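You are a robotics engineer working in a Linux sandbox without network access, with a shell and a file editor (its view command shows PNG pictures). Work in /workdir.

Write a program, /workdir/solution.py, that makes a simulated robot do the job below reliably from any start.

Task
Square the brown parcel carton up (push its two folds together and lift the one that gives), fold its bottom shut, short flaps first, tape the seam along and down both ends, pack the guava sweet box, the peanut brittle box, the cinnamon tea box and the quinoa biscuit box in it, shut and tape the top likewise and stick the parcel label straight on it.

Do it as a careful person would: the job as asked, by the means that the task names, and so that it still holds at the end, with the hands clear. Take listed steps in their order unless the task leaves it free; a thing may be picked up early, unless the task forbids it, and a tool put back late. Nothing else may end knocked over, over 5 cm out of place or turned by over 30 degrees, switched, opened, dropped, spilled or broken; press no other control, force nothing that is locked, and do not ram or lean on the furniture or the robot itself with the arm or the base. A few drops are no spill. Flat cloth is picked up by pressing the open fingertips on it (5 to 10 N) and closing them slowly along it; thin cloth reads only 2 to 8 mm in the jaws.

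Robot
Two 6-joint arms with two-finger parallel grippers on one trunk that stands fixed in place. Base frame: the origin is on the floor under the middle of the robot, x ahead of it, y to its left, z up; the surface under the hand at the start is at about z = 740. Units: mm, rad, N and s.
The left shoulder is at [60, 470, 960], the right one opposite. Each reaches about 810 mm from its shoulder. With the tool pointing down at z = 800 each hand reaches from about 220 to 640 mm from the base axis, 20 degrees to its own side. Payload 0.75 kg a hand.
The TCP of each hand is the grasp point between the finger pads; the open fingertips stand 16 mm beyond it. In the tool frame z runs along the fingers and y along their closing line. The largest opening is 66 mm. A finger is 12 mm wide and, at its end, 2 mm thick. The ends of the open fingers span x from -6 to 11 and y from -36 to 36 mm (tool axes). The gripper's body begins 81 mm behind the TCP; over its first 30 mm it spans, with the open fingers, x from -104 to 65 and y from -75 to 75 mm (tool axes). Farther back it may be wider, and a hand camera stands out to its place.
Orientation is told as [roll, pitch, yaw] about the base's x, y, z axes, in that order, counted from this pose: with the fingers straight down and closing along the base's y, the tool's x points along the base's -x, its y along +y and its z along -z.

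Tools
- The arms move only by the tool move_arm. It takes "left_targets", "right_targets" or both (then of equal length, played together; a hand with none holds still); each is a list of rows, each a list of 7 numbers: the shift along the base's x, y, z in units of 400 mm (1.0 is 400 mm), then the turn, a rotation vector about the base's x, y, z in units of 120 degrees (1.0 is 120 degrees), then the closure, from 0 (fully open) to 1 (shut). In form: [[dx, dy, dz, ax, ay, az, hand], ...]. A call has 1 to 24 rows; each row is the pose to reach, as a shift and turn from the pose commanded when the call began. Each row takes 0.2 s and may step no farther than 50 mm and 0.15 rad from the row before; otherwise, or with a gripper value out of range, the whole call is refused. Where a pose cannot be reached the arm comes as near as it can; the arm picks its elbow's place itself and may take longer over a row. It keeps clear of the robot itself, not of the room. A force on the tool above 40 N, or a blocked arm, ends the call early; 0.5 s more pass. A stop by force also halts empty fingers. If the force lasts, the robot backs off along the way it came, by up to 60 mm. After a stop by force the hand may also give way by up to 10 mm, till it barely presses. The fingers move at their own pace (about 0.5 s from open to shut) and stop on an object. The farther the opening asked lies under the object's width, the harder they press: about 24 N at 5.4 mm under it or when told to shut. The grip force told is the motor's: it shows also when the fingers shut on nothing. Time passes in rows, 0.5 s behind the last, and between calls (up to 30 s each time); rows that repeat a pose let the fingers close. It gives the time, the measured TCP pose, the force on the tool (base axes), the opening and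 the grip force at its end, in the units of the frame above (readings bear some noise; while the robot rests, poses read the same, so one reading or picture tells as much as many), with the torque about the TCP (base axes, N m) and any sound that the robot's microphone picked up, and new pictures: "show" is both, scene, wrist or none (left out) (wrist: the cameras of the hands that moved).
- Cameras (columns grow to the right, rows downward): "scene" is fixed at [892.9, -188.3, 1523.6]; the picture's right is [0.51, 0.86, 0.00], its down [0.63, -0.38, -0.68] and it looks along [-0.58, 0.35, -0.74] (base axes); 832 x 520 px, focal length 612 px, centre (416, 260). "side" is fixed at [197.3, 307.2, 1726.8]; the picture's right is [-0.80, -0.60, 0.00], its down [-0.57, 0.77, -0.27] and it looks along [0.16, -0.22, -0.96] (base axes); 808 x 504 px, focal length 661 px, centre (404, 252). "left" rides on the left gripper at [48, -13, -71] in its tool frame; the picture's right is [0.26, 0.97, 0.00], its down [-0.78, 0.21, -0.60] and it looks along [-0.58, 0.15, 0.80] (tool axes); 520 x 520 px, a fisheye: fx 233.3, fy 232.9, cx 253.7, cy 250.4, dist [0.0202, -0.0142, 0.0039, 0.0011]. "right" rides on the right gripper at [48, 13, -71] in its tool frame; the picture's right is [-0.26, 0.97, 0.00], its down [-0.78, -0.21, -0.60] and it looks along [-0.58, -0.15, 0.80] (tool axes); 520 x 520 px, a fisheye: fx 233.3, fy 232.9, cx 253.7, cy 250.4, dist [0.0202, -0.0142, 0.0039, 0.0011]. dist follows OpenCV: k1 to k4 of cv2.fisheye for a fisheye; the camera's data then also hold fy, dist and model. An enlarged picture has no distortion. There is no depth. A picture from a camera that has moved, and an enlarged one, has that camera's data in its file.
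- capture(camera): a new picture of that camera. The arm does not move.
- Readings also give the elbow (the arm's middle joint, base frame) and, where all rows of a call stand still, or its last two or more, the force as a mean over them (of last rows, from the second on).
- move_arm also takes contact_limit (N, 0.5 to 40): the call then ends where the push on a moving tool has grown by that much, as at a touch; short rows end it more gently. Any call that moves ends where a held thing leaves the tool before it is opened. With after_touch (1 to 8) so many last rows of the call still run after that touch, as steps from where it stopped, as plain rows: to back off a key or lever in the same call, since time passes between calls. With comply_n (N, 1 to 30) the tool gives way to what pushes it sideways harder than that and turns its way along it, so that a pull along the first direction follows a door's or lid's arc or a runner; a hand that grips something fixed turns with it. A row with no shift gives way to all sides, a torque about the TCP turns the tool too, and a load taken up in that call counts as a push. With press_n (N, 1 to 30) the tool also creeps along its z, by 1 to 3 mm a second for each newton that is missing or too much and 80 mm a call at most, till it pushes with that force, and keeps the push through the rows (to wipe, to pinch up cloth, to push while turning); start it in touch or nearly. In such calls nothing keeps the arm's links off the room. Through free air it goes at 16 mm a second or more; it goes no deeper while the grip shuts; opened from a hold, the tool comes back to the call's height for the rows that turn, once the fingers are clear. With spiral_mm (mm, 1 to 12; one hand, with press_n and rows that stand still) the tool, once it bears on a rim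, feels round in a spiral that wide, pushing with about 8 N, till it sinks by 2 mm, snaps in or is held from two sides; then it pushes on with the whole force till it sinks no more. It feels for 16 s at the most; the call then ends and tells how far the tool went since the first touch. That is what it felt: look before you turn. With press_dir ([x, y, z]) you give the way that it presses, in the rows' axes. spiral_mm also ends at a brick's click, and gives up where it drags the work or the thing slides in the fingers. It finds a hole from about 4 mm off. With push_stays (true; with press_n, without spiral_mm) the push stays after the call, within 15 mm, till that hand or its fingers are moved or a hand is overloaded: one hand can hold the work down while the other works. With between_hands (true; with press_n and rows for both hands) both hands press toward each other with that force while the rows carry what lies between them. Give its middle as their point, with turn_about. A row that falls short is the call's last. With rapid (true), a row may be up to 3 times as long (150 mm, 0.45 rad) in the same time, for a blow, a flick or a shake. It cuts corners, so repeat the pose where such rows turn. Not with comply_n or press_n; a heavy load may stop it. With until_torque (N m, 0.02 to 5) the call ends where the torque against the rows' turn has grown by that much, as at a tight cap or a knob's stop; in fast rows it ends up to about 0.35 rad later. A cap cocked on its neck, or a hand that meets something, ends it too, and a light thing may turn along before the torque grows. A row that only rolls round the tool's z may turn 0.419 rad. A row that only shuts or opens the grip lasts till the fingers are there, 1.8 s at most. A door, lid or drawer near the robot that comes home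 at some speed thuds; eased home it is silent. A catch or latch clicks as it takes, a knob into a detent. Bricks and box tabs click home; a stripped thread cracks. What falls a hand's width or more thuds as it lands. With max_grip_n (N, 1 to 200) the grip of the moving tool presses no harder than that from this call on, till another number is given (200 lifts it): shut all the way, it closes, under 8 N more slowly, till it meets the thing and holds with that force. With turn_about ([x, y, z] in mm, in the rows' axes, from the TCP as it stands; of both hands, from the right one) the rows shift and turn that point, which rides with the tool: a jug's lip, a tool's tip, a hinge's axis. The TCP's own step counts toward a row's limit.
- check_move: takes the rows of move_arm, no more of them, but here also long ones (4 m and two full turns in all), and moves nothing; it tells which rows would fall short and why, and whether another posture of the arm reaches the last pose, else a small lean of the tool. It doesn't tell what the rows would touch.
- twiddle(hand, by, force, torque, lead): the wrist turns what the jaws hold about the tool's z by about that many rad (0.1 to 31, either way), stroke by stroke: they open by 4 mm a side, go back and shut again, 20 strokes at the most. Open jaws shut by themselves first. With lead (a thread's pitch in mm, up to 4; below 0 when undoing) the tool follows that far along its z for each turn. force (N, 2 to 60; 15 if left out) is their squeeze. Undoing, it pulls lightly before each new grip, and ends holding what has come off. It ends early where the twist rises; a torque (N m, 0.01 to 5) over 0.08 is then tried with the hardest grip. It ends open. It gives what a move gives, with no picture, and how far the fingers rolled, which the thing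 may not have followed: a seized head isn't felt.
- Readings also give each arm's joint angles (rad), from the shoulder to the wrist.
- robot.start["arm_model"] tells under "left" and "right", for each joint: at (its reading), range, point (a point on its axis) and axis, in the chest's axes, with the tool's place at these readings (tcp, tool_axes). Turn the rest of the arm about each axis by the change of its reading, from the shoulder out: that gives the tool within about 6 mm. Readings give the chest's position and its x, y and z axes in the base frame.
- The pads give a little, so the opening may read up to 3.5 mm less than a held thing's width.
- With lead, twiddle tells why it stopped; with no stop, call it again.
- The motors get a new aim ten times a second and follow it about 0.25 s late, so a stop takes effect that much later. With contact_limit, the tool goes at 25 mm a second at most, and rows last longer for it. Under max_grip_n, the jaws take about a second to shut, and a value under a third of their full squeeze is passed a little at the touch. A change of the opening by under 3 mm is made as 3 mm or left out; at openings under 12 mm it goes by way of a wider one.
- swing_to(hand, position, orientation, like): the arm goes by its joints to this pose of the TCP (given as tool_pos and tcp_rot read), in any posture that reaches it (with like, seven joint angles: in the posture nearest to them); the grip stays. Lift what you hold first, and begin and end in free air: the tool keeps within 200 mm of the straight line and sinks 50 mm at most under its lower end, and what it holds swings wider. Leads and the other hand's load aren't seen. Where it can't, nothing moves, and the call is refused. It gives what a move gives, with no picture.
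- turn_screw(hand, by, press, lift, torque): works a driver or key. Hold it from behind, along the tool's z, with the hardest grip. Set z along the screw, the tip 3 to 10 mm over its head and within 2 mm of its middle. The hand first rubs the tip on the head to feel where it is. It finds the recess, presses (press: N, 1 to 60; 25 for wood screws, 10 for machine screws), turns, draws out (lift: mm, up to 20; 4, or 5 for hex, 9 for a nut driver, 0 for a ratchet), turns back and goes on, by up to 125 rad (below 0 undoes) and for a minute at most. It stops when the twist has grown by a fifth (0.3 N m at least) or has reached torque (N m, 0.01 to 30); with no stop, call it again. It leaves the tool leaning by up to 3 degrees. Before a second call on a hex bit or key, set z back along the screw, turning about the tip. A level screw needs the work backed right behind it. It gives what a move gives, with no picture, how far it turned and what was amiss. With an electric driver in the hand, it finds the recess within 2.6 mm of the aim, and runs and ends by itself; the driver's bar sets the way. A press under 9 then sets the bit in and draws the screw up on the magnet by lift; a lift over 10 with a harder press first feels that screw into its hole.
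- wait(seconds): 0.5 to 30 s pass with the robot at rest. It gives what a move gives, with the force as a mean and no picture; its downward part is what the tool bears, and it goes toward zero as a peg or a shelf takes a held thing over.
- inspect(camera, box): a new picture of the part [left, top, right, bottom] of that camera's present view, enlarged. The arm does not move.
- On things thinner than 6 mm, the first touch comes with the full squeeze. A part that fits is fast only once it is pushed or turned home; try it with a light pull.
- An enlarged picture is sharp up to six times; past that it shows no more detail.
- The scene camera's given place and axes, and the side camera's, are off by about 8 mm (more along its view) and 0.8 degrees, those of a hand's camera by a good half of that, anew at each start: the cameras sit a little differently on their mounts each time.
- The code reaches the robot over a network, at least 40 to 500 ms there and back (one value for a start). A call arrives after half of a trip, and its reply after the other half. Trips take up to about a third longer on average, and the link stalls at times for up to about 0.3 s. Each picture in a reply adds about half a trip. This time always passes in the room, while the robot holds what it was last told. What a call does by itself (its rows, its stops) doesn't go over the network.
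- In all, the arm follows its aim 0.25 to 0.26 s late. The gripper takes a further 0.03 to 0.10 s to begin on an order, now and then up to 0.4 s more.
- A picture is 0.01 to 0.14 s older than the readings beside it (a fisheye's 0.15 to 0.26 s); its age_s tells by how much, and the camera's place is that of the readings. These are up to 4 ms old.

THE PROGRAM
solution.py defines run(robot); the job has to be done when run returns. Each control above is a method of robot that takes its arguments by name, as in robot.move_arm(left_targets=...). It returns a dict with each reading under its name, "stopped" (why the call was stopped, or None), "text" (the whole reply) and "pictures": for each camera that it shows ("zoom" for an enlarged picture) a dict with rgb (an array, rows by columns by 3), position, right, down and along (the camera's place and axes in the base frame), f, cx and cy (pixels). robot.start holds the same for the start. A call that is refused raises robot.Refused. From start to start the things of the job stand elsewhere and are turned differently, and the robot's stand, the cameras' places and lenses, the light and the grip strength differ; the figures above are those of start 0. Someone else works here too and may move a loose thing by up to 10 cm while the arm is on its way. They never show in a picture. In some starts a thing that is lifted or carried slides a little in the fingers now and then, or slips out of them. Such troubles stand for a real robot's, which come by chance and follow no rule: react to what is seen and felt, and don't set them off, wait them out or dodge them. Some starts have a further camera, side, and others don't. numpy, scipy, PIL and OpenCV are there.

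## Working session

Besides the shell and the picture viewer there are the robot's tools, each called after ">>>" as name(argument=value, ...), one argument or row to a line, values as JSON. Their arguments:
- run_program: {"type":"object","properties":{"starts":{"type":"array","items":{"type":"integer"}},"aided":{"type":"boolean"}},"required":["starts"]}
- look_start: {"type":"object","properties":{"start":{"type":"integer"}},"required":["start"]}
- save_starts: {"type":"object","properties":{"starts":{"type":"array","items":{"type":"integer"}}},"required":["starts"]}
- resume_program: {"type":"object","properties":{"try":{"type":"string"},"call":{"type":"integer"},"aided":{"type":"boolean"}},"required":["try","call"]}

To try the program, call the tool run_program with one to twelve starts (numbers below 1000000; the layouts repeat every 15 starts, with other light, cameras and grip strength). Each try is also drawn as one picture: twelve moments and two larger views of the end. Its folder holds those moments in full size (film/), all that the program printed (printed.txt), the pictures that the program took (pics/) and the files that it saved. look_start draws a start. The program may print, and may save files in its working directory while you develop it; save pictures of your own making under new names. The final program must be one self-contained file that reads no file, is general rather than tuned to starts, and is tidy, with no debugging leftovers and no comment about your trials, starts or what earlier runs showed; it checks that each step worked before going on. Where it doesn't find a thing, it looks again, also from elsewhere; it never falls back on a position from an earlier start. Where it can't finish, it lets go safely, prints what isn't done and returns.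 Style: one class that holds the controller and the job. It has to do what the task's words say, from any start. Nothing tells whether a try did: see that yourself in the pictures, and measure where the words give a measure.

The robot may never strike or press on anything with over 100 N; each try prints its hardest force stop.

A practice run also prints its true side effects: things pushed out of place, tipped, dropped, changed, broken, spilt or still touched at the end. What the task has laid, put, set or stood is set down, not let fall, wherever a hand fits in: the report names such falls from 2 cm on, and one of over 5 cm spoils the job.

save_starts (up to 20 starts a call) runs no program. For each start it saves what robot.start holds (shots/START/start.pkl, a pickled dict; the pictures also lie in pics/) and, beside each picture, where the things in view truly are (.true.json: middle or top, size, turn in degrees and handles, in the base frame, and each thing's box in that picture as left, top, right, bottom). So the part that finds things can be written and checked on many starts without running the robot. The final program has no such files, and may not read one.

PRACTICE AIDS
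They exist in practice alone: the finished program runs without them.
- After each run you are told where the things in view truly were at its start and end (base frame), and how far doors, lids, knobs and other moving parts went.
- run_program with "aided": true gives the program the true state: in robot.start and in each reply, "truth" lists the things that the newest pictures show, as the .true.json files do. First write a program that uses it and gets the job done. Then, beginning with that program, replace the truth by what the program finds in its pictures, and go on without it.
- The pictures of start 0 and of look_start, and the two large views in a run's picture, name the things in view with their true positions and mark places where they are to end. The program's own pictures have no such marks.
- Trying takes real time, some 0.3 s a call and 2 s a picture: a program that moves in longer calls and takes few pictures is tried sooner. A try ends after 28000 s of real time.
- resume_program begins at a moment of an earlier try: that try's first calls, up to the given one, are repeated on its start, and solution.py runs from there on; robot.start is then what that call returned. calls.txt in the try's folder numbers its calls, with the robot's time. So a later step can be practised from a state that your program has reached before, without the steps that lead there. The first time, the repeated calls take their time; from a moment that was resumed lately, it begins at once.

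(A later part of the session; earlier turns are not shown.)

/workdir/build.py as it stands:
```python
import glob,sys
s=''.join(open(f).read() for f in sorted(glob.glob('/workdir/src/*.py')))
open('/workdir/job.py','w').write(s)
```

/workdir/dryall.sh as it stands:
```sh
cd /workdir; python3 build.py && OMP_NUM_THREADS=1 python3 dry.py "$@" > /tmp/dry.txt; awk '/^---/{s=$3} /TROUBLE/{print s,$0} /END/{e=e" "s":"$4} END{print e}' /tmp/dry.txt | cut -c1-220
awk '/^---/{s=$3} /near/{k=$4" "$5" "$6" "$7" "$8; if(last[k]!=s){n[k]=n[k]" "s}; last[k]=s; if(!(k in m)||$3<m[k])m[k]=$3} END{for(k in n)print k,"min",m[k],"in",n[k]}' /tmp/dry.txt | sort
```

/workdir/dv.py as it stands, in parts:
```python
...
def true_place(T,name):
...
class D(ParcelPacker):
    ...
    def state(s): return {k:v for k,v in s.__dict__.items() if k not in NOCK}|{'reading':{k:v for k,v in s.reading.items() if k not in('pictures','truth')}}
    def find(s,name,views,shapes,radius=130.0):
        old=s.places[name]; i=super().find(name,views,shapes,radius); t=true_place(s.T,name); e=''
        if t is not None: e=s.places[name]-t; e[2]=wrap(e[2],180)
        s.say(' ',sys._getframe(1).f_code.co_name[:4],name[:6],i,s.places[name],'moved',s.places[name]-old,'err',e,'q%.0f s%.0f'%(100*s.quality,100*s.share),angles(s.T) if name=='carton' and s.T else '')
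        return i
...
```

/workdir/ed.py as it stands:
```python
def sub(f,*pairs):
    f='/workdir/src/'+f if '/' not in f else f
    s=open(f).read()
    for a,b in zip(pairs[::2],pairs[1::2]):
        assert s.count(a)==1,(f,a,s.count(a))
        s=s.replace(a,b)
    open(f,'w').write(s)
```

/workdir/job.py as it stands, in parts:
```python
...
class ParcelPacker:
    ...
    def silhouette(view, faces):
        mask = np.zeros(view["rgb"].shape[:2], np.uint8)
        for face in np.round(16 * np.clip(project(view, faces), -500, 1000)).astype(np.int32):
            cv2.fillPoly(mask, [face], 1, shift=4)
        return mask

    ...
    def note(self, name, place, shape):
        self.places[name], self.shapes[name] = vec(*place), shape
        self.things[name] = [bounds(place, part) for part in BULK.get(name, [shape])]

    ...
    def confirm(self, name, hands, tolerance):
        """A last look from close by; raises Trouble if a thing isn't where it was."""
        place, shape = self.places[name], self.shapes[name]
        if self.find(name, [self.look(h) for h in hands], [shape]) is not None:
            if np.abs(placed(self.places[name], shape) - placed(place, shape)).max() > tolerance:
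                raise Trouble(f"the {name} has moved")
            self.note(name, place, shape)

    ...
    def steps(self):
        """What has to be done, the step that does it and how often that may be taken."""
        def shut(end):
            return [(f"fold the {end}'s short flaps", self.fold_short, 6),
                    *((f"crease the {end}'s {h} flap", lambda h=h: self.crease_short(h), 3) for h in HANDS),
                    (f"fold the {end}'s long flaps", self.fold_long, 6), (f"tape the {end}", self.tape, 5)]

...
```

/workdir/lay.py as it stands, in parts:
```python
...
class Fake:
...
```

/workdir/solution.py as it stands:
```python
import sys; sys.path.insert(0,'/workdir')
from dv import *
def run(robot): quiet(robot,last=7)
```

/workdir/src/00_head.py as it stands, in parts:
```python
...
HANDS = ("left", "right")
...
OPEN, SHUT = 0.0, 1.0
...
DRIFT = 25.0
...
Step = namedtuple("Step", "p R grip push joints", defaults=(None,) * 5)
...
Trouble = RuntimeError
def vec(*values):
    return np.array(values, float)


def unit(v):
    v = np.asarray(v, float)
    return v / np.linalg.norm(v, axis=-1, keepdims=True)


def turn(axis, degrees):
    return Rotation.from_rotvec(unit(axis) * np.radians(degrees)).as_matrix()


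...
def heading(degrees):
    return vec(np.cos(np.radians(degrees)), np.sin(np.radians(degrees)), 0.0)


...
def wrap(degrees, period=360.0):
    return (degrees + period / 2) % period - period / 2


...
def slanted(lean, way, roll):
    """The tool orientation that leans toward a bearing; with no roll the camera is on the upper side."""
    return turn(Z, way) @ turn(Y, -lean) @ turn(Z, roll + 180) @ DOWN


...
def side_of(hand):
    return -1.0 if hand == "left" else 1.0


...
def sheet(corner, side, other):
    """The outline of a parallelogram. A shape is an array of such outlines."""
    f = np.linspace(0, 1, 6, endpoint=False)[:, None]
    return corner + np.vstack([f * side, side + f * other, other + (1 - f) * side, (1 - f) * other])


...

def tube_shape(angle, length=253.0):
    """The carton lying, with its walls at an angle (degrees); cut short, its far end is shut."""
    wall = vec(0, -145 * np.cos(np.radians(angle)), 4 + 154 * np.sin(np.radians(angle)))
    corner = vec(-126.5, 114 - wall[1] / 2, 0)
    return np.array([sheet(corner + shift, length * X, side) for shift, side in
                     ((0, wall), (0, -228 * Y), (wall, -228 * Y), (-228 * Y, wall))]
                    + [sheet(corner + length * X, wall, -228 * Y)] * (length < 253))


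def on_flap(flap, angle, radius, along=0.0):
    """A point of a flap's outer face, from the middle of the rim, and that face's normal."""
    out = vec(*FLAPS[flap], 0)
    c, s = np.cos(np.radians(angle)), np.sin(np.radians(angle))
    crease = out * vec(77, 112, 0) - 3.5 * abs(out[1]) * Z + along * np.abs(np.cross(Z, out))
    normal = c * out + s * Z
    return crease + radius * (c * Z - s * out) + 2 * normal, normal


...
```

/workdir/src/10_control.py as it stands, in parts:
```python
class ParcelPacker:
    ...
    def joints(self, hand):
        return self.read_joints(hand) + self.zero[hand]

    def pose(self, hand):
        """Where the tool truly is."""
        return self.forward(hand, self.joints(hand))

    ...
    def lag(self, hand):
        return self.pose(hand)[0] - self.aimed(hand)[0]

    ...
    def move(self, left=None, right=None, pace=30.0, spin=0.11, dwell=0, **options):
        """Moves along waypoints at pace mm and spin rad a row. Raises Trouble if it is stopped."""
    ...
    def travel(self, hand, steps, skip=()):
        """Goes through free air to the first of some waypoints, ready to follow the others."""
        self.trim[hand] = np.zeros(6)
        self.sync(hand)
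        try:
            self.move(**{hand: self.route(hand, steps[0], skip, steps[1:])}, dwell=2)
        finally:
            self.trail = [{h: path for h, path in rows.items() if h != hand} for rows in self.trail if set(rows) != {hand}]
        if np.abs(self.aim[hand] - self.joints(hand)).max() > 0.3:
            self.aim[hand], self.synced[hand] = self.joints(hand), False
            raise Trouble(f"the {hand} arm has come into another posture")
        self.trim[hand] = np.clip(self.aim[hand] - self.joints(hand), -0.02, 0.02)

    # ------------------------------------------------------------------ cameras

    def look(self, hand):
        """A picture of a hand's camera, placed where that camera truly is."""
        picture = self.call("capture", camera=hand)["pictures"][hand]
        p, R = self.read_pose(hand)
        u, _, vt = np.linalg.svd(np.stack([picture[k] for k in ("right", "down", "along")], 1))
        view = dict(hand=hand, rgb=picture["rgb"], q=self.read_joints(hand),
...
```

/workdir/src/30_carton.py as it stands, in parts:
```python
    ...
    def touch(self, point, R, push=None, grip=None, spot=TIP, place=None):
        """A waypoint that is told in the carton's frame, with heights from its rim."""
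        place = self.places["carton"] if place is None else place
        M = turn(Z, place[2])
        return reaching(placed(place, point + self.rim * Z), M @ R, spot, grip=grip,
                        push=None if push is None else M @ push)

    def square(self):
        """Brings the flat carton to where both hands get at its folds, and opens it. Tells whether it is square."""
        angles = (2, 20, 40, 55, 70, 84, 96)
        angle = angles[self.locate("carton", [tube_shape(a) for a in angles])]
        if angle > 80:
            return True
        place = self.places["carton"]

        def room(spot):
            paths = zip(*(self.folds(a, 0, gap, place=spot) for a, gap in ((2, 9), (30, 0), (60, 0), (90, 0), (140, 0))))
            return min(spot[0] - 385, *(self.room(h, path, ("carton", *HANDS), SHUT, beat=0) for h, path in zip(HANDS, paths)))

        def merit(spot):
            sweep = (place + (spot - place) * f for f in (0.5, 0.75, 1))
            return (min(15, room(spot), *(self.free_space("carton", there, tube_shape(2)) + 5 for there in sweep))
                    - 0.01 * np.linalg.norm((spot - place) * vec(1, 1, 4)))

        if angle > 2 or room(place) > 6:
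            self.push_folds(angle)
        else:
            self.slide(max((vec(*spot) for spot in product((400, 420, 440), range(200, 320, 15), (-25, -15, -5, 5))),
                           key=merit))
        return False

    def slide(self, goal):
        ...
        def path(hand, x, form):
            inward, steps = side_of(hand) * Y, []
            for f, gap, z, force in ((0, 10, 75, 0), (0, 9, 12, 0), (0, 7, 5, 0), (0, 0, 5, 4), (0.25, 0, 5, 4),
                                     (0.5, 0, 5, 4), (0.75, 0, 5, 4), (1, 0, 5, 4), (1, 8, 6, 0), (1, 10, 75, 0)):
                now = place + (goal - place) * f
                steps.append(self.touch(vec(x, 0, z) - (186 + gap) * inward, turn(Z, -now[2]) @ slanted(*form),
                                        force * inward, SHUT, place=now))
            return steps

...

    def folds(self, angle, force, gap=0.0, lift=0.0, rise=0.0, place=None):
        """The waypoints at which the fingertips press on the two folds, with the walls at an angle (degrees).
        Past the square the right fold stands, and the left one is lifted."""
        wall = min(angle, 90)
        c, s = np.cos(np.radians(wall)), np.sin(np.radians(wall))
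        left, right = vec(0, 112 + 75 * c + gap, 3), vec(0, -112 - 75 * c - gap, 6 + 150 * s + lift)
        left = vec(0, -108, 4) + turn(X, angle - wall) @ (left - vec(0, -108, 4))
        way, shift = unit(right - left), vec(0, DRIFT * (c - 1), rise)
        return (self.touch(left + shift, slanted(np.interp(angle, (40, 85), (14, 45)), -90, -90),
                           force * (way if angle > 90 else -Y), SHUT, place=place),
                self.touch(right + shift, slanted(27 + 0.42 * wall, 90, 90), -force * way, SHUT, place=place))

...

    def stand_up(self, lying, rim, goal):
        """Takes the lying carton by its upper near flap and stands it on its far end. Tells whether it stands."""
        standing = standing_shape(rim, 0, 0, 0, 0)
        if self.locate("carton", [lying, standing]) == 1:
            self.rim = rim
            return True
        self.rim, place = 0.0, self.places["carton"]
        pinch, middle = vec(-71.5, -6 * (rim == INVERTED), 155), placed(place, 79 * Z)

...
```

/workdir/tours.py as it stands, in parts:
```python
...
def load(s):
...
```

```bash
cd /workdir; cat runs/013_start11/solution.py; grep -v "^   tips" runs/013_start11/printed.txt | cut -c1-200 | tail -24; tail -3 runs/055_start0/moves.txt | cut -c1-220; ls runs/055_start0 | tr '\n' ' '
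```

```text
import sys; sys.path.insert(0,'/workdir')
from dv import *
def run(robot):
    d=D(robot); d.cached()
    c=vec(*d.T['c']['centre']); e=heading(d.T['c']['yaw']); n=np.cross(Z,e)   # e: from A to C
    A=c-110*e; C=c+260*e; A[2]=743; C[2]=751
    RL=tool_axes(leaning(e,45),x=-n); RR=tool_axes(leaning(-e,28),x=-n)
    d.move(at(A-15*e+80*Z,RL,grip=1,joints=True),at(C+10*e+80*Z,RR,grip=1,joints=True))
    d.move(at(A-8*e+8*Z,RL),at(C+8*e+8*Z,RR),dwell=2)
    d.move(at(A-6*e,RL),at(C+6*e,RR),dwell=3,pace=5)
    def show(k):
        d.rep(k); print('   tips',tipof(d,'left')-A,tipof(d,'right')-C)
        zoomh(d,k+'l','left',tipof(d,'left'),45); zoomh(d,k+'r','right',tipof(d,'right'),45); d.see(k,cams=['side'])
    show('a0')
    d.move(at(A-2*e,RL,push=3*e),at(C+2*e,RR,push=-3*e),dwell=3,pace=2); show('a1'); d.ck('touch')
    for i,(F,up) in enumerate([(6,2),(8,10),(12,10),(16,10),(20,10),(25,10),(30,10)]):
        u=unit(C+up*Z-A)
        ok=d.move(at(A-2*e,RL,push=F*u),at(C+2*e+up*Z,RR,push=-F*u),dwell=3,pace=3); show(f'b{i}')
        if not ok or d.T['c left wall']['now']>8: break
    d.ck('end')
a0 #5 t=8/7 |l [372.3 423.5 753.8] e=[ 1.7  2.1 -0.5] er=[0.4 0.1 0.1] F=[-7.6  0.9  8.4] w=0.0 |r [383.8  23.2 763.6] e=[-0.7  2.4 -1.5] er=[ 0.  -0.1  0.2] F=[-3.3 -3.3  4. ] w=0.0
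a0: wall 2/2 bottom L0,R-0,F0,B0 top L0,R?,F0,B0 c [372.0, 294.0, 742.0] -88.0 0 in [328.0, 292.0, 818.0] -88.0
a1 #11 t=12/16 |l [373.7 417.2 753.7] e=[ 3.  -0.2 -0.6] er=[ 0.1 -0.5 -0. ] F=[2.7 2.4 2.1] w=0.0 |r [381.5  26.8 763. ] e=[-2.9  2.  -2.1] er=[0.2 0.2 0.1] F=[-3.9 -6.2  2.1] w=0.0
a1: wall 2/2 bottom L0,R-0,F0,B0 top L0,R?,F0,B0 c [372.0, 296.0, 742.0] -88.0 0 in [328.0, 294.0, 818.0] -88.0
CK touch call 14
b0 #15 t=15/23 |l [373.5 417.1 753.7] e=[ 2.8 -0.3 -0.6] er=[-0.  -0.5  0.1] F=[0.4 3.  1.5] w=0.0 |r [381.8  27.  765. ] e=[-2.6  2.2 -2.2] er=[-0.1  0.3  0.2] F=[-1.8 -3.9 -2.8] w=0.0
b0: wall 2/2 bottom L0,R-0,F0,B0 top L0,R?,F0,B0 c [372.0, 295.0, 742.0] -88.0 0 in [328.0, 294.0, 819.0] -88.0
b1 #19 t=19/30 |l [373.3 417.2 753.7] e=[ 2.6 -0.2 -0.6] er=[-0.  -0.5  0.2] F=[2.1 4.8 0.2] w=0.0 |r [384.4  27.7 774. ] e=[-0.   2.9 -1.2] er=[ 0.4  0.3 -0.1] F=[ 2.9  0.1 -3.8] w=0.0
b1: wall 2/2 bottom L0,R-0,F0,B0 top L0,R?,F0,B0 c [373.0, 296.0, 745.0] -88.0 2 in [328.0, 296.0, 822.0] -88.0
b2 #23 t=22/37 |l [373.  417.2 753.6] e=[ 2.3 -0.2 -0.7] er=[-0.1 -0.3  0.4] F=[0.5 7.3 0.3] w=0.0 |r [385.8  28.  775.2] e=[1.4 3.2 0.1] er=[ 0.6  0.2 -0.3] F=[ 4.8 -2.1  0.4] w=0.0
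b2: wall 2/2 bottom L0,R-0,F0,B0 top L0,R?,F0,B0 c [373.0, 296.0, 746.0] -87.0 2 in [329.0, 297.0, 822.0] -87.0
b3 #27 t=25/43 |l [372.8 417.  754. ] e=[ 2.1 -0.4 -0.3] er=[-0.3 -0.2  0.6] F=[-0.2  9.5 -0.4] w=0.0 |r [386.4  28.3 776.5] e=[2.  3.5 1.4] er=[ 0.7  0.2 -0.6] F=[ 4.  -6.3  0.9] w=0.0
b3: wall 6/6 bottom L0,R-0,F0,B0 top L0,R?,F0,B0 c [374.0, 296.0, 743.0] -87.0 0 in [329.0, 294.0, 819.0] -87.0
b4 #31 t=28/50 |l [372.8 416.9 754.1] e=[ 2.1 -0.5 -0.2] er=[-0.4 -0.3  0.7] F=[ 2.  13.1 -1.5] w=0.0 |r [387.2  28.7 777.9] e=[2.8 3.9 2.8] er=[ 1.   0.1 -0.6] F=[ 2.  -9.5 -2.4] w=0.0
b4: wall 8/8 bottom L0,R-0,F0,B0 top L0,R?,F0,B0 c [374.0, 296.0, 742.0] -87.0 0 in [329.0, 293.0, 818.0] -87.0
b5 #35 t=32/58 |l [372.7 416.9 755.3] e=[ 2.  -0.5  1. ] er=[-0.9 -0.3  1. ] F=[ 0.9 16.2 -0.3] w=0.0 |r [389.2  29.4 780.8] e=[4.8 4.6 5.6] er=[ 1.4  0.3 -1. ] F=[ -0.4 -16.3  -1.1] w=0.0
b5: wall 9/9 bottom L0,R-0,F0,B0 top L0,R?,F0,B0 c [375.0, 296.0, 742.0] -87.0 0 in [330.0, 293.0, 818.0] -87.0
CK end call 38
83 push_folds 974 | l [  0.3 185.3   2.4] lag [ 0.3 -1.6 -0.6] F [ 3.7  5.2 -1.8] w 0.0 | r [  -0.2 -186.2   12.3] lag [-0.2  0.8  1. ] F [ -2.3 -12.6   2.7] w 0.0 
84 push_folds 976 | l [ -1.3 184.1   2.9] lag [-1.4 -2.7 -0.1] F [ 1.4 23.   0.2] w 0.0 | r [   1.2 -186.4   18.3] lag [ 1.2  0.6 -2.9] F [  0.2 -20.9  -4.5] w 0.0 
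85 push_folds 977 | l [  1.1 174.5   5.7] lag [0. 0. 0.] F [ 0.3 -0.6 -0.3] w 0.0 | r [  -5.6 -196.8    3. ] lag [0. 0. 0.] F [-1.5 -2.7  0.4] w 0.0 
calls.txt film film.png log.txt moves.txt pics printed.txt s00_0.ck s01_30.ck solution.py view0005.pkl view0006.pkl view0008.pkl view0009.pkl view0011.pkl view0012.pkl view0014.pkl view0015.pkl view0017.pkl view0018.pkl view0020.pkl view0021.pkl view0023.pkl view0024.pkl view0026.pkl view0027.pkl view0029.pkl view0030.pkl view0033.pkl view0034.pkl view0038.pkl view0039.pkl view0047.pkl view0048.pkl view0051.pkl view0052.pkl view0064.pkl view0065.pkl view0068.pkl view0069.pkl view0076.pkl view0077.pkl view0080.pkl view0081.pkl 
```

```bash
cd /workdir
python3 - <<'E'
from ed import sub
s=open('src/00_head.py').read()
a=s.index('def tube_shape('); b=s.index('def on_flap(')
s=s[:a]+'''def tube_shape(angle, length=253.0):
    """The carton lying, with its walls at an angle (degrees); cut short, its far end is shut."""
    c, s = np.cos(np.radians(angle)), np.sin(np.radians(angle))
    corner, floor, wall, out = vec(-126.5, 110 + 75 * c, 4), -220 * Y, vec(0, -150 * c, 150 * s), vec(0, 4 * s, 4 * c)
    return np.array([sheet(corner + shift - side / 70, length * X, side * 36 / 35) for shift, side in
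                     ((-4 * Z, floor), (wall + 4 * Z, floor), (out, wall), (floor - out, wall))]
                    + [sheet(corner + length * X, wall, floor)] * (length < 253))


'''+s[b:]
open('src/00_head.py','w').write(s)
s=open('src/30_carton.py').read()
a=s.index('    def folds('); b=s.index('    def stand_up(')
s=s[:a]+'''    def folds(self, angle, force, gap=0.0, rise=0.0, place=None):
        """The waypoints at which the fingertips press on the two folds, with the walls at an angle (degrees).
        They meet them at the very creases, or the flat carton would lock. Past the square the left fold is lifted."""
        wall = min(angle, 90)
        c, s = np.cos(np.radians(wall)), np.sin(np.radians(wall))
        left, right = vec(0, 112 + 75 * c + gap, 1), vec(0, -112 - 75 * c - gap, 3.3 + 150 * s + 2.5 * wall / 90)
        left = vec(0, -108, 4) + turn(X, angle - wall) @ (left - vec(0, -108, 4))
        way, shift = unit(right - left), vec(0, DRIFT * (c - 1), rise)
        return (self.touch(left + shift, slanted(np.interp(angle, (40, 85), (34, 45)), -90, -90),
                           force * (way if angle > 90 else -Y), SHUT, place=place),
                self.touch(right + shift, slanted(31 + 0.38 * wall, 90, 90), -force * way, SHUT, place=place))

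    def push_folds(self, start):
        """Pushes the two folds together, lifts the right one, and bends on so far that the walls spring back square."""
        def arc(*pairs):
            return list(zip(*(self.folds(max(angle, start), force) for angle, force in pairs)))

        for h, path in zip(HANDS, zip(self.folds(start, 0, 9, 55), *(self.folds(angle, 0) for angle in (start, 90, 140)))):
            self.travel(h, path)
        self.confirm("carton", HANDS, 7)
        self.move(*self.folds(start, 0, 9, 8), pace=15)
        self.move(*self.folds(start, 0, 7), pace=3, dwell=2)
        self.settle("right")
        self.move(*self.folds(start, 0, -3), pace=2, dwell=1)
        if start < 30:
            self.move(*arc((2, 8), (6, 12), (11, 16)), pace=3, dwell=4)
        self.move(*arc((20, 12), (30, 9), (45, 6)), pace=7, dwell=1)
        if (self.lag("left") - self.lag("right")) @ unit(self.pose("left")[0] - self.pose("right")[0]) > 18:
            raise Trouble("the folds do not give")
        self.move(*arc((55, 4), (65, 3), (75, 3), (90, 3), *((angle, 6) for angle in (100, 110, 120, 130, 140))),
                  pace=7, dwell=2)
        self.move(*arc((130, 5), (120, 4), (110, 3), (100, 3), (90, 2)), pace=7, dwell=1)
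        self.move(*zip(self.folds(90, 0, 25), self.folds(90, 0, 35, 50)), pace=10)
        place = self.places["carton"]
        self.note("carton", place - DRIFT * heading(place[2] + 90), tube_shape(84))

'''+s[b:]
open('src/30_carton.py','w').write(s)
sub('30_carton.py','''            paths = zip(*(self.folds(a, 0, gap, place=spot) for a, gap in ((2, 9), (30, 0), (60, 0), (90, 0), (140, 0))))
''','''            paths = zip(self.folds(2, 0, 9, 55, spot), self.folds(2, 0, 9, 0, spot),
                        *(self.folds(angle, 0, place=spot) for angle in (45, 90, 140)))
''','''            for f, gap, z, force in ((0, 10, 75, 0), (0, 9, 12, 0), (0, 7, 5, 0), (0, 0, 5, 4), (0.25, 0, 5, 4),
                                     (0.5, 0, 5, 4), (0.75, 0, 5, 4), (1, 0, 5, 4), (1, 8, 6, 0), (1, 10, 75, 0)):
                now = place + (goal - place) * f
                steps.append(self.touch(vec(x, 0, z) - (186 + gap) * inward''','''            for f, gap, up, force in ((0, 10, 70, 0), (0, 9, 8, 0), (0, 7, 0, 0), (0, -3, 0, 0), (0, 0, 0, 6), (0.33, 0, 0, 6),
                                      (0.67, 0, 0, 6), (1, 0, 0, 6), (1, 0, 0, 0), (1, 8, 2, 0), (1, 10, 70, 0)):
                now = place + (goal - place) * f
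                steps.append(self.touch(vec(x, 0, up + 4 + 1.5 * side_of(hand)) - (186 + gap) * inward''',
'range(200, 320, 15)','range(170, 320, 15)')
sub('10_control.py','''        self.trim[hand] = np.clip(self.aim[hand] - self.joints(hand), -0.02, 0.02)
''','''        self.trim[hand] = np.clip(self.aim[hand] - self.joints(hand), -0.02, 0.02)

    def settle(self, hand):
        """In free air: takes out what is left between a hand and its aim."""
        for _ in range(3):
            if np.abs(self.lag(hand)).max() > 0.7:
                self.trim[hand] = self.trim[hand] + np.clip(self.aim[hand] - self.joints(hand), -0.01, 0.01)
                self.move(**{hand: Step()}, dwell=1)
''')
sub('/workdir/dv.py','''        old=s.places[name]; i=super().find(name,views,shapes,radius); t=true_place(s.T,name); e=''
''','''        pickle.dump((name,[v['n'] for v in views],shapes,radius,s.state(),dict(s.T),sys._getframe(1).f_code.co_name),open(f'find{s.ncall:04d}{name[:2]}.pkl','wb'))
        old=s.places[name]; i=super().find(name,views,shapes,radius); t=true_place(s.T,name); e=''
''')
E
cat > ev.py <<'E'
"""offline re-evaluation of recorded finds"""
from dv import *
import lay
def loadview(dirn,n):
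    v,png,st,T=pickle.load(open(f'{dirn}/view{n:04d}.pkl','rb')); v['rgb']=cv2.imdecode(png,1)[...,::-1].copy(); return v,st,T
def mk(st):
    d=ParcelPacker(lay.Fake(0)); d.__dict__.update({k:v for k,v in st.items()}); return d
def loadfind(f):
    name,ns,shapes,radius,st,T,who=pickle.load(open(f,'rb')); d=mk(st)
    return d,name,[d.place(loadview(os.path.dirname(f),n)[0]) for n in ns],shapes,radius,T,who
def overlay(d,views,faces,out,maps=None,truth=None):
    ims=[]
    for i,v in enumerate(views):
        im=v['rgb'][...,::-1].copy()
        for F,c in((truth,(255,0,0)),(faces,(0,255,0))):
            if F is not None: cv2.drawContours(im,cv2.findContours(d.silhouette(v,F),cv2.RETR_LIST,cv2.CHAIN_APPROX_NONE)[0],-1,c,1)
        ims.append(im)
        if maps: ims.append(cv2.cvtColor((127+127*maps[i]).astype(np.uint8),cv2.COLOR_GRAY2BGR))
    cv2.imwrite(out,np.hstack(ims))
E
python3 build.py; cat > /tmp/e.py <<'E'
import sys; sys.path.insert(0,'/workdir')
from ev import *
for k,ns in((0,(34,39,48,52,65,69)),(5,(34,38,90,94)),(11,(34,38)),(8,(34,38))):
  for n in ns:
    D_=f'runs/055_start{k}'
    if not os.path.exists(f'{D_}/view{n:04d}.pkl'): n=n+1
    (a,_,Ta),(b,st,T)=loadview(D_,n-1),loadview(D_,n); d=mk(st); T={**Ta,**T}; t=true_place(T,'carton'); d.note('carton',t*1,tube_shape(2))
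    i=d.find('carton',[a,b],[tube_shape(2)]); e=d.places['carton']-t; e[2]=wrap(e[2],180); print(k,n,i,e,round(d.quality,2))
E
OMP_NUM_THREADS=1 python3 /tmp/e.py; bash dryall.sh
```

```text
0 34 0 [ 1.2  2.2 -0.3] 0.79
0 39 0 [ 5.  -1.5 -0.6] 0.71
0 48 0 [0.5 0.5 0.7] 0.83
0 52 0 [0.8 0.  0.6] 0.7
0 65 0 [1.5 0.2 0.1] 0.84
0 69 0 [ 0.2  0.5 -0.4] 0.8
5 34 0 [-3.5  1.5  0.4] 0.8
5 38 0 [ 1.2 -1.5 -0.9] 0.6
5 90 0 [-2.5  1.   0. ] 0.79
5 94 0 [-1.  -2.5 -0.8] 0.72
11 34 0 [-0.8 -1.8  0. ] 0.74
11 38 0 [ 1.  -1.  -0.4] 0.66
8 34 0 [0.  0.5 0.2] 0.76
8 38 0 [ 0.  -3.5 -0.2] 0.63
12    7 TROUBLE the right hand cannot reach [497.  51. 762.] [('square', 927), ('push_folds', 984), ('move', 462)]
 0:20 1:20 2:1 3:20 4:20 5:20 6:20 7:20 8:20 9:20 10:20 11:20 12:1 13:20 14:20
background left put_back 1465  min -37 in  9
background left take_gun 1212  min -37 in  9
background left travel 616  min -37 in  9
cinnamon tea box right push_folds min -6 in  1 4 11
guava sweet box right push_folds min 2 in  3 10
lim right push_folds 982  min 6 in  12
peanut brittle box right push_folds min -4 in  9 12 14
quinoa biscuit box right push_folds min 2 in  5
quinoa biscuit box right slide min 8 in  5
reach left carry 1331  min 8 in  9
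reach left travel 616  min 8 in  9
reach right travel 616  min 3 in  4 5
```

```bash
cd /workdir && wc -l src/*.py && cat dryall.sh && cat dv.py
```

```text
  288 src/00_head.py
  413 src/10_control.py
  156 src/15_sight.py
   40 src/20_survey.py
  273 src/30_carton.py
  125 src/40_tape.py
  151 src/50_pack.py
   73 src/60_run.py
 1519 total
cd /workdir; python3 build.py && OMP_NUM_THREADS=1 python3 dry.py "$@" > /tmp/dry.txt; awk '/^---/{s=$3} /TROUBLE/{print s,$0} /END/{e=e" "s":"$4} END{print e}' /tmp/dry.txt | cut -c1-220
awk '/^---/{s=$3} /near/{k=$4" "$5" "$6" "$7" "$8; if(last[k]!=s){n[k]=n[k]" "s}; last[k]=s; if(!(k in m)||$3<m[k])m[k]=$3} END{for(k in n)print k,"min",m[k],"in",n[k]}' /tmp/dry.txt | sort
"""dev wrapper: logging, checkpoints, truth"""
import sys,time,pickle,os,glob,copy,traceback
sys.path.insert(0,'/workdir')
from job import *
np.set_printoptions(precision=1,suppress=True,linewidth=220)
DRY=bool(os.environ.get('DRY'))
NOCK=('robot','t0','T','strict')
def true_place(T,name):
    if name=='gun':
        g=T.get('red tape gun'); return g and vec(*(g['centre']+turn(Z,g['yaw'])@vec(-86.5,-17,0))[:2],g['yaw'])
    if name=='label':
        g=T.get('parcel label'); return g and vec(*g['centre'][:2],g['yaw']+90)
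    if name in GOODS:
        g=T.get(name); return g and vec(*g['centre'][:2],g['yaw'])
    th=next((T[k]['now'] if 'back' not in k else 180-T[k]['now'] for k in('c left wall','c right wall','c back wall') if k in T),90); t=np.radians(th)
    s=vec(-np.cos(t),np.sin(t),0); o=vec(np.sin(t),np.cos(t),0)
    mid={'front':-75*s-2*Y,'back':75*s+2*Y,'left':110*X+2*o,'right':-110*X-2*o}; m=[];w=[]
    for k,p in mid.items():
        n='c' if k=='front' else f'c {k} wall'
        if n in T: m.append(p); w.append(T[n]['centre'])
        for e,sg in(('top',1),('bottom',-1)):
            n=f'c {k} {e} flap'
            if n in T: m.append(p+sg*Z*(50.5 if k in('front','back') else 47)); w.append(T[n]['pivot'])
    if len(m)<3: return None
    m=np.array(m); w=np.array(w,float); R=Rotation.align_vectors(w-w.mean(0),m-m.mean(0))[0].as_matrix()
    return vec(*(w.mean(0)-R@m.mean(0))[:2],bearing(R[:,0])-90)
def angles(T):
    g=lambda k:('%.0f'%T[k]['now'] if k in T else '?')
    return f"wall {g('c left wall')}/{g('c right wall')} "+' '.join(e[0]+':'+','.join(g(f'c {w} {e} flap') for w in('left','right','front','back')) for e in('bottom','top'))
class D(ParcelPacker):
    strict=True
    def __init__(s,robot,ck=None):
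        s.t0=time.time(); s.T={}; s.ncall=0; s.stage=0; super().__init__(robot)
        if ck:
            f=ck if ck.endswith('.ck') else None
            for g in ([] if f else glob.glob(f'/workdir/runs/*/{ck}*.ck')):
                r=pickle.load(open(g,'rb'))['reading']
                if np.abs(vec(*r['left_tool_pos'],*r['right_tool_pos'])-vec(*robot.start['left_tool_pos'],*robot.start['right_tool_pos'])).max()<.6 and abs(r['clock']-robot.start['clock'])<1.5: f=g
            print('resume',f); s.__dict__.update(pickle.load(open(f,'rb'))); s.reading=robot.start
    def say(s,*a): print(f'{s.ncall:4d}',*a)
    def call(s,name,**a):
        r=super().call(name,**a); s.ncall+=1
        if name!='capture': s.T={}
        for t in r.get('truth') or []: s.T[t['name'].replace('brown parcel carton','c').strip()]=t
        if r.get('stopped'): s.say('!!',r['stopped'])
        heard=[l for l in r.get('text','').split('\n') if 'heard' in l]
        if name=='move_arm':
            with open('moves.txt','a') as f:
                fr=sys._getframe(1)
                while fr.f_code.co_name in('play','move','call'): fr=fr.f_back
                print(s.ncall,fr.f_code.co_name,fr.f_lineno,*heard,end=' ',file=f)
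            s.pending=[h for h in HANDS if h+'_targets' in a]
        return r
    def play(s,rows,options):
        try: super().play(rows,options)
        finally:
            with open('moves.txt','a') as f:
                M=turn(Z,-s.places['carton'][2]) if 'carton' in s.places else np.eye(3); o=placed(s.places.get('carton',(0,0,0)),s.rim*Z)
                for h in rows:
                    p,R=s.pose(h); print('|',h[0],M@(p+R@TIP-o),'lag',M@s.lag(h),'F',M@vec(*s.reading[h+'_wrist_force']),'w',s.width(h),end=' ',file=f)
                print(file=f)
    def look(s,hand):
        v=super().look(hand); v['n']=s.ncall
        ok,png=cv2.imencode('.png',v['rgb'][...,::-1])
        pickle.dump(({k:x for k,x in v.items() if k!='rgb'},png,s.state(),dict(s.T)),open(f'view{s.ncall:04d}.pkl','wb')); return v
    def state(s): return {k:v for k,v in s.__dict__.items() if k not in NOCK}|{'reading':{k:v for k,v in s.reading.items() if k not in('pictures','truth')}}
    def find(s,name,views,shapes,radius=130.0):
        pickle.dump((name,[v['n'] for v in views],shapes,radius,s.state(),dict(s.T),sys._getframe(1).f_code.co_name),open(f'find{s.ncall:04d}{name[:2]}.pkl','wb'))
        old=s.places[name]; i=super().find(name,views,shapes,radius); t=true_place(s.T,name); e=''
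        if t is not None: e=s.places[name]-t; e[2]=wrap(e[2],180)
        s.say(' ',sys._getframe(1).f_code.co_name[:4],name[:6],i,s.places[name],'moved',s.places[name]-old,'err',e,'q%.0f s%.0f'%(100*s.quality,100*s.share),angles(s.T) if name=='carton' and s.T else '')
        return i
    def see_gun(s):
        try: super().see_gun()
        finally: s.say('  hold',s.hold,'%.0f'%s.quality)
    def tape_shows(s,view,end):
        r=super().tape_shows(view,end); s.say('  tape',r,np.round(100*s.bands).astype(int)); return r
    def withdraw(s):
        s.say('TROUBLE',sys.exc_info()[1],[(f.name,f.lineno) for f in traceback.extract_tb(sys.exc_info()[2])][1:4])
        if s.strict and 'moved' not in str(sys.exc_info()[1]): raise StopIteration
        super().withdraw()
    def go(s,last=99):
        steps=s.steps(); what='end'
        try:
            while s.stage<min(len(steps),last):
                what,step,tries=steps[s.stage]; s.say(f'== {s.stage} {what} t={s.reading["clock"]:.0f}/{time.time()-s.t0:.0f}')
                if not DRY: pickle.dump(s.state(),open(f's{s.stage:02d}_{s.ncall}.ck','wb'))
                s.until(step,tries); s.stage+=1
            if not DRY: pickle.dump(s.state(),open(f's{s.stage:02d}_{s.ncall}.ck','wb'))
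            if s.stage==len(steps): [s.make_way(h) for h in HANDS]
        except (Trouble,StopIteration) as e: s.say('FAILED',what,e)
        s.say('END stage',s.stage,f't={s.reading["clock"]:.0f}')
def quiet(robot,ck=None,last=99,strict=True,cls=None):
    """runs with the log in log.txt and only its gist printed"""
    import contextlib
    with open('log.txt','w',buffering=1) as f, contextlib.redirect_stdout(f):
        try: d=(cls or D)(robot,ck); d.strict=strict; d.go(last)
        except Exception: traceback.print_exc(file=f)
    L=open('log.txt').read().split('\n'); print('\n'.join(l[:200] for l in L if any(k in l for k in('TROUBLE','FAILED','END','Error','!!'))))
```

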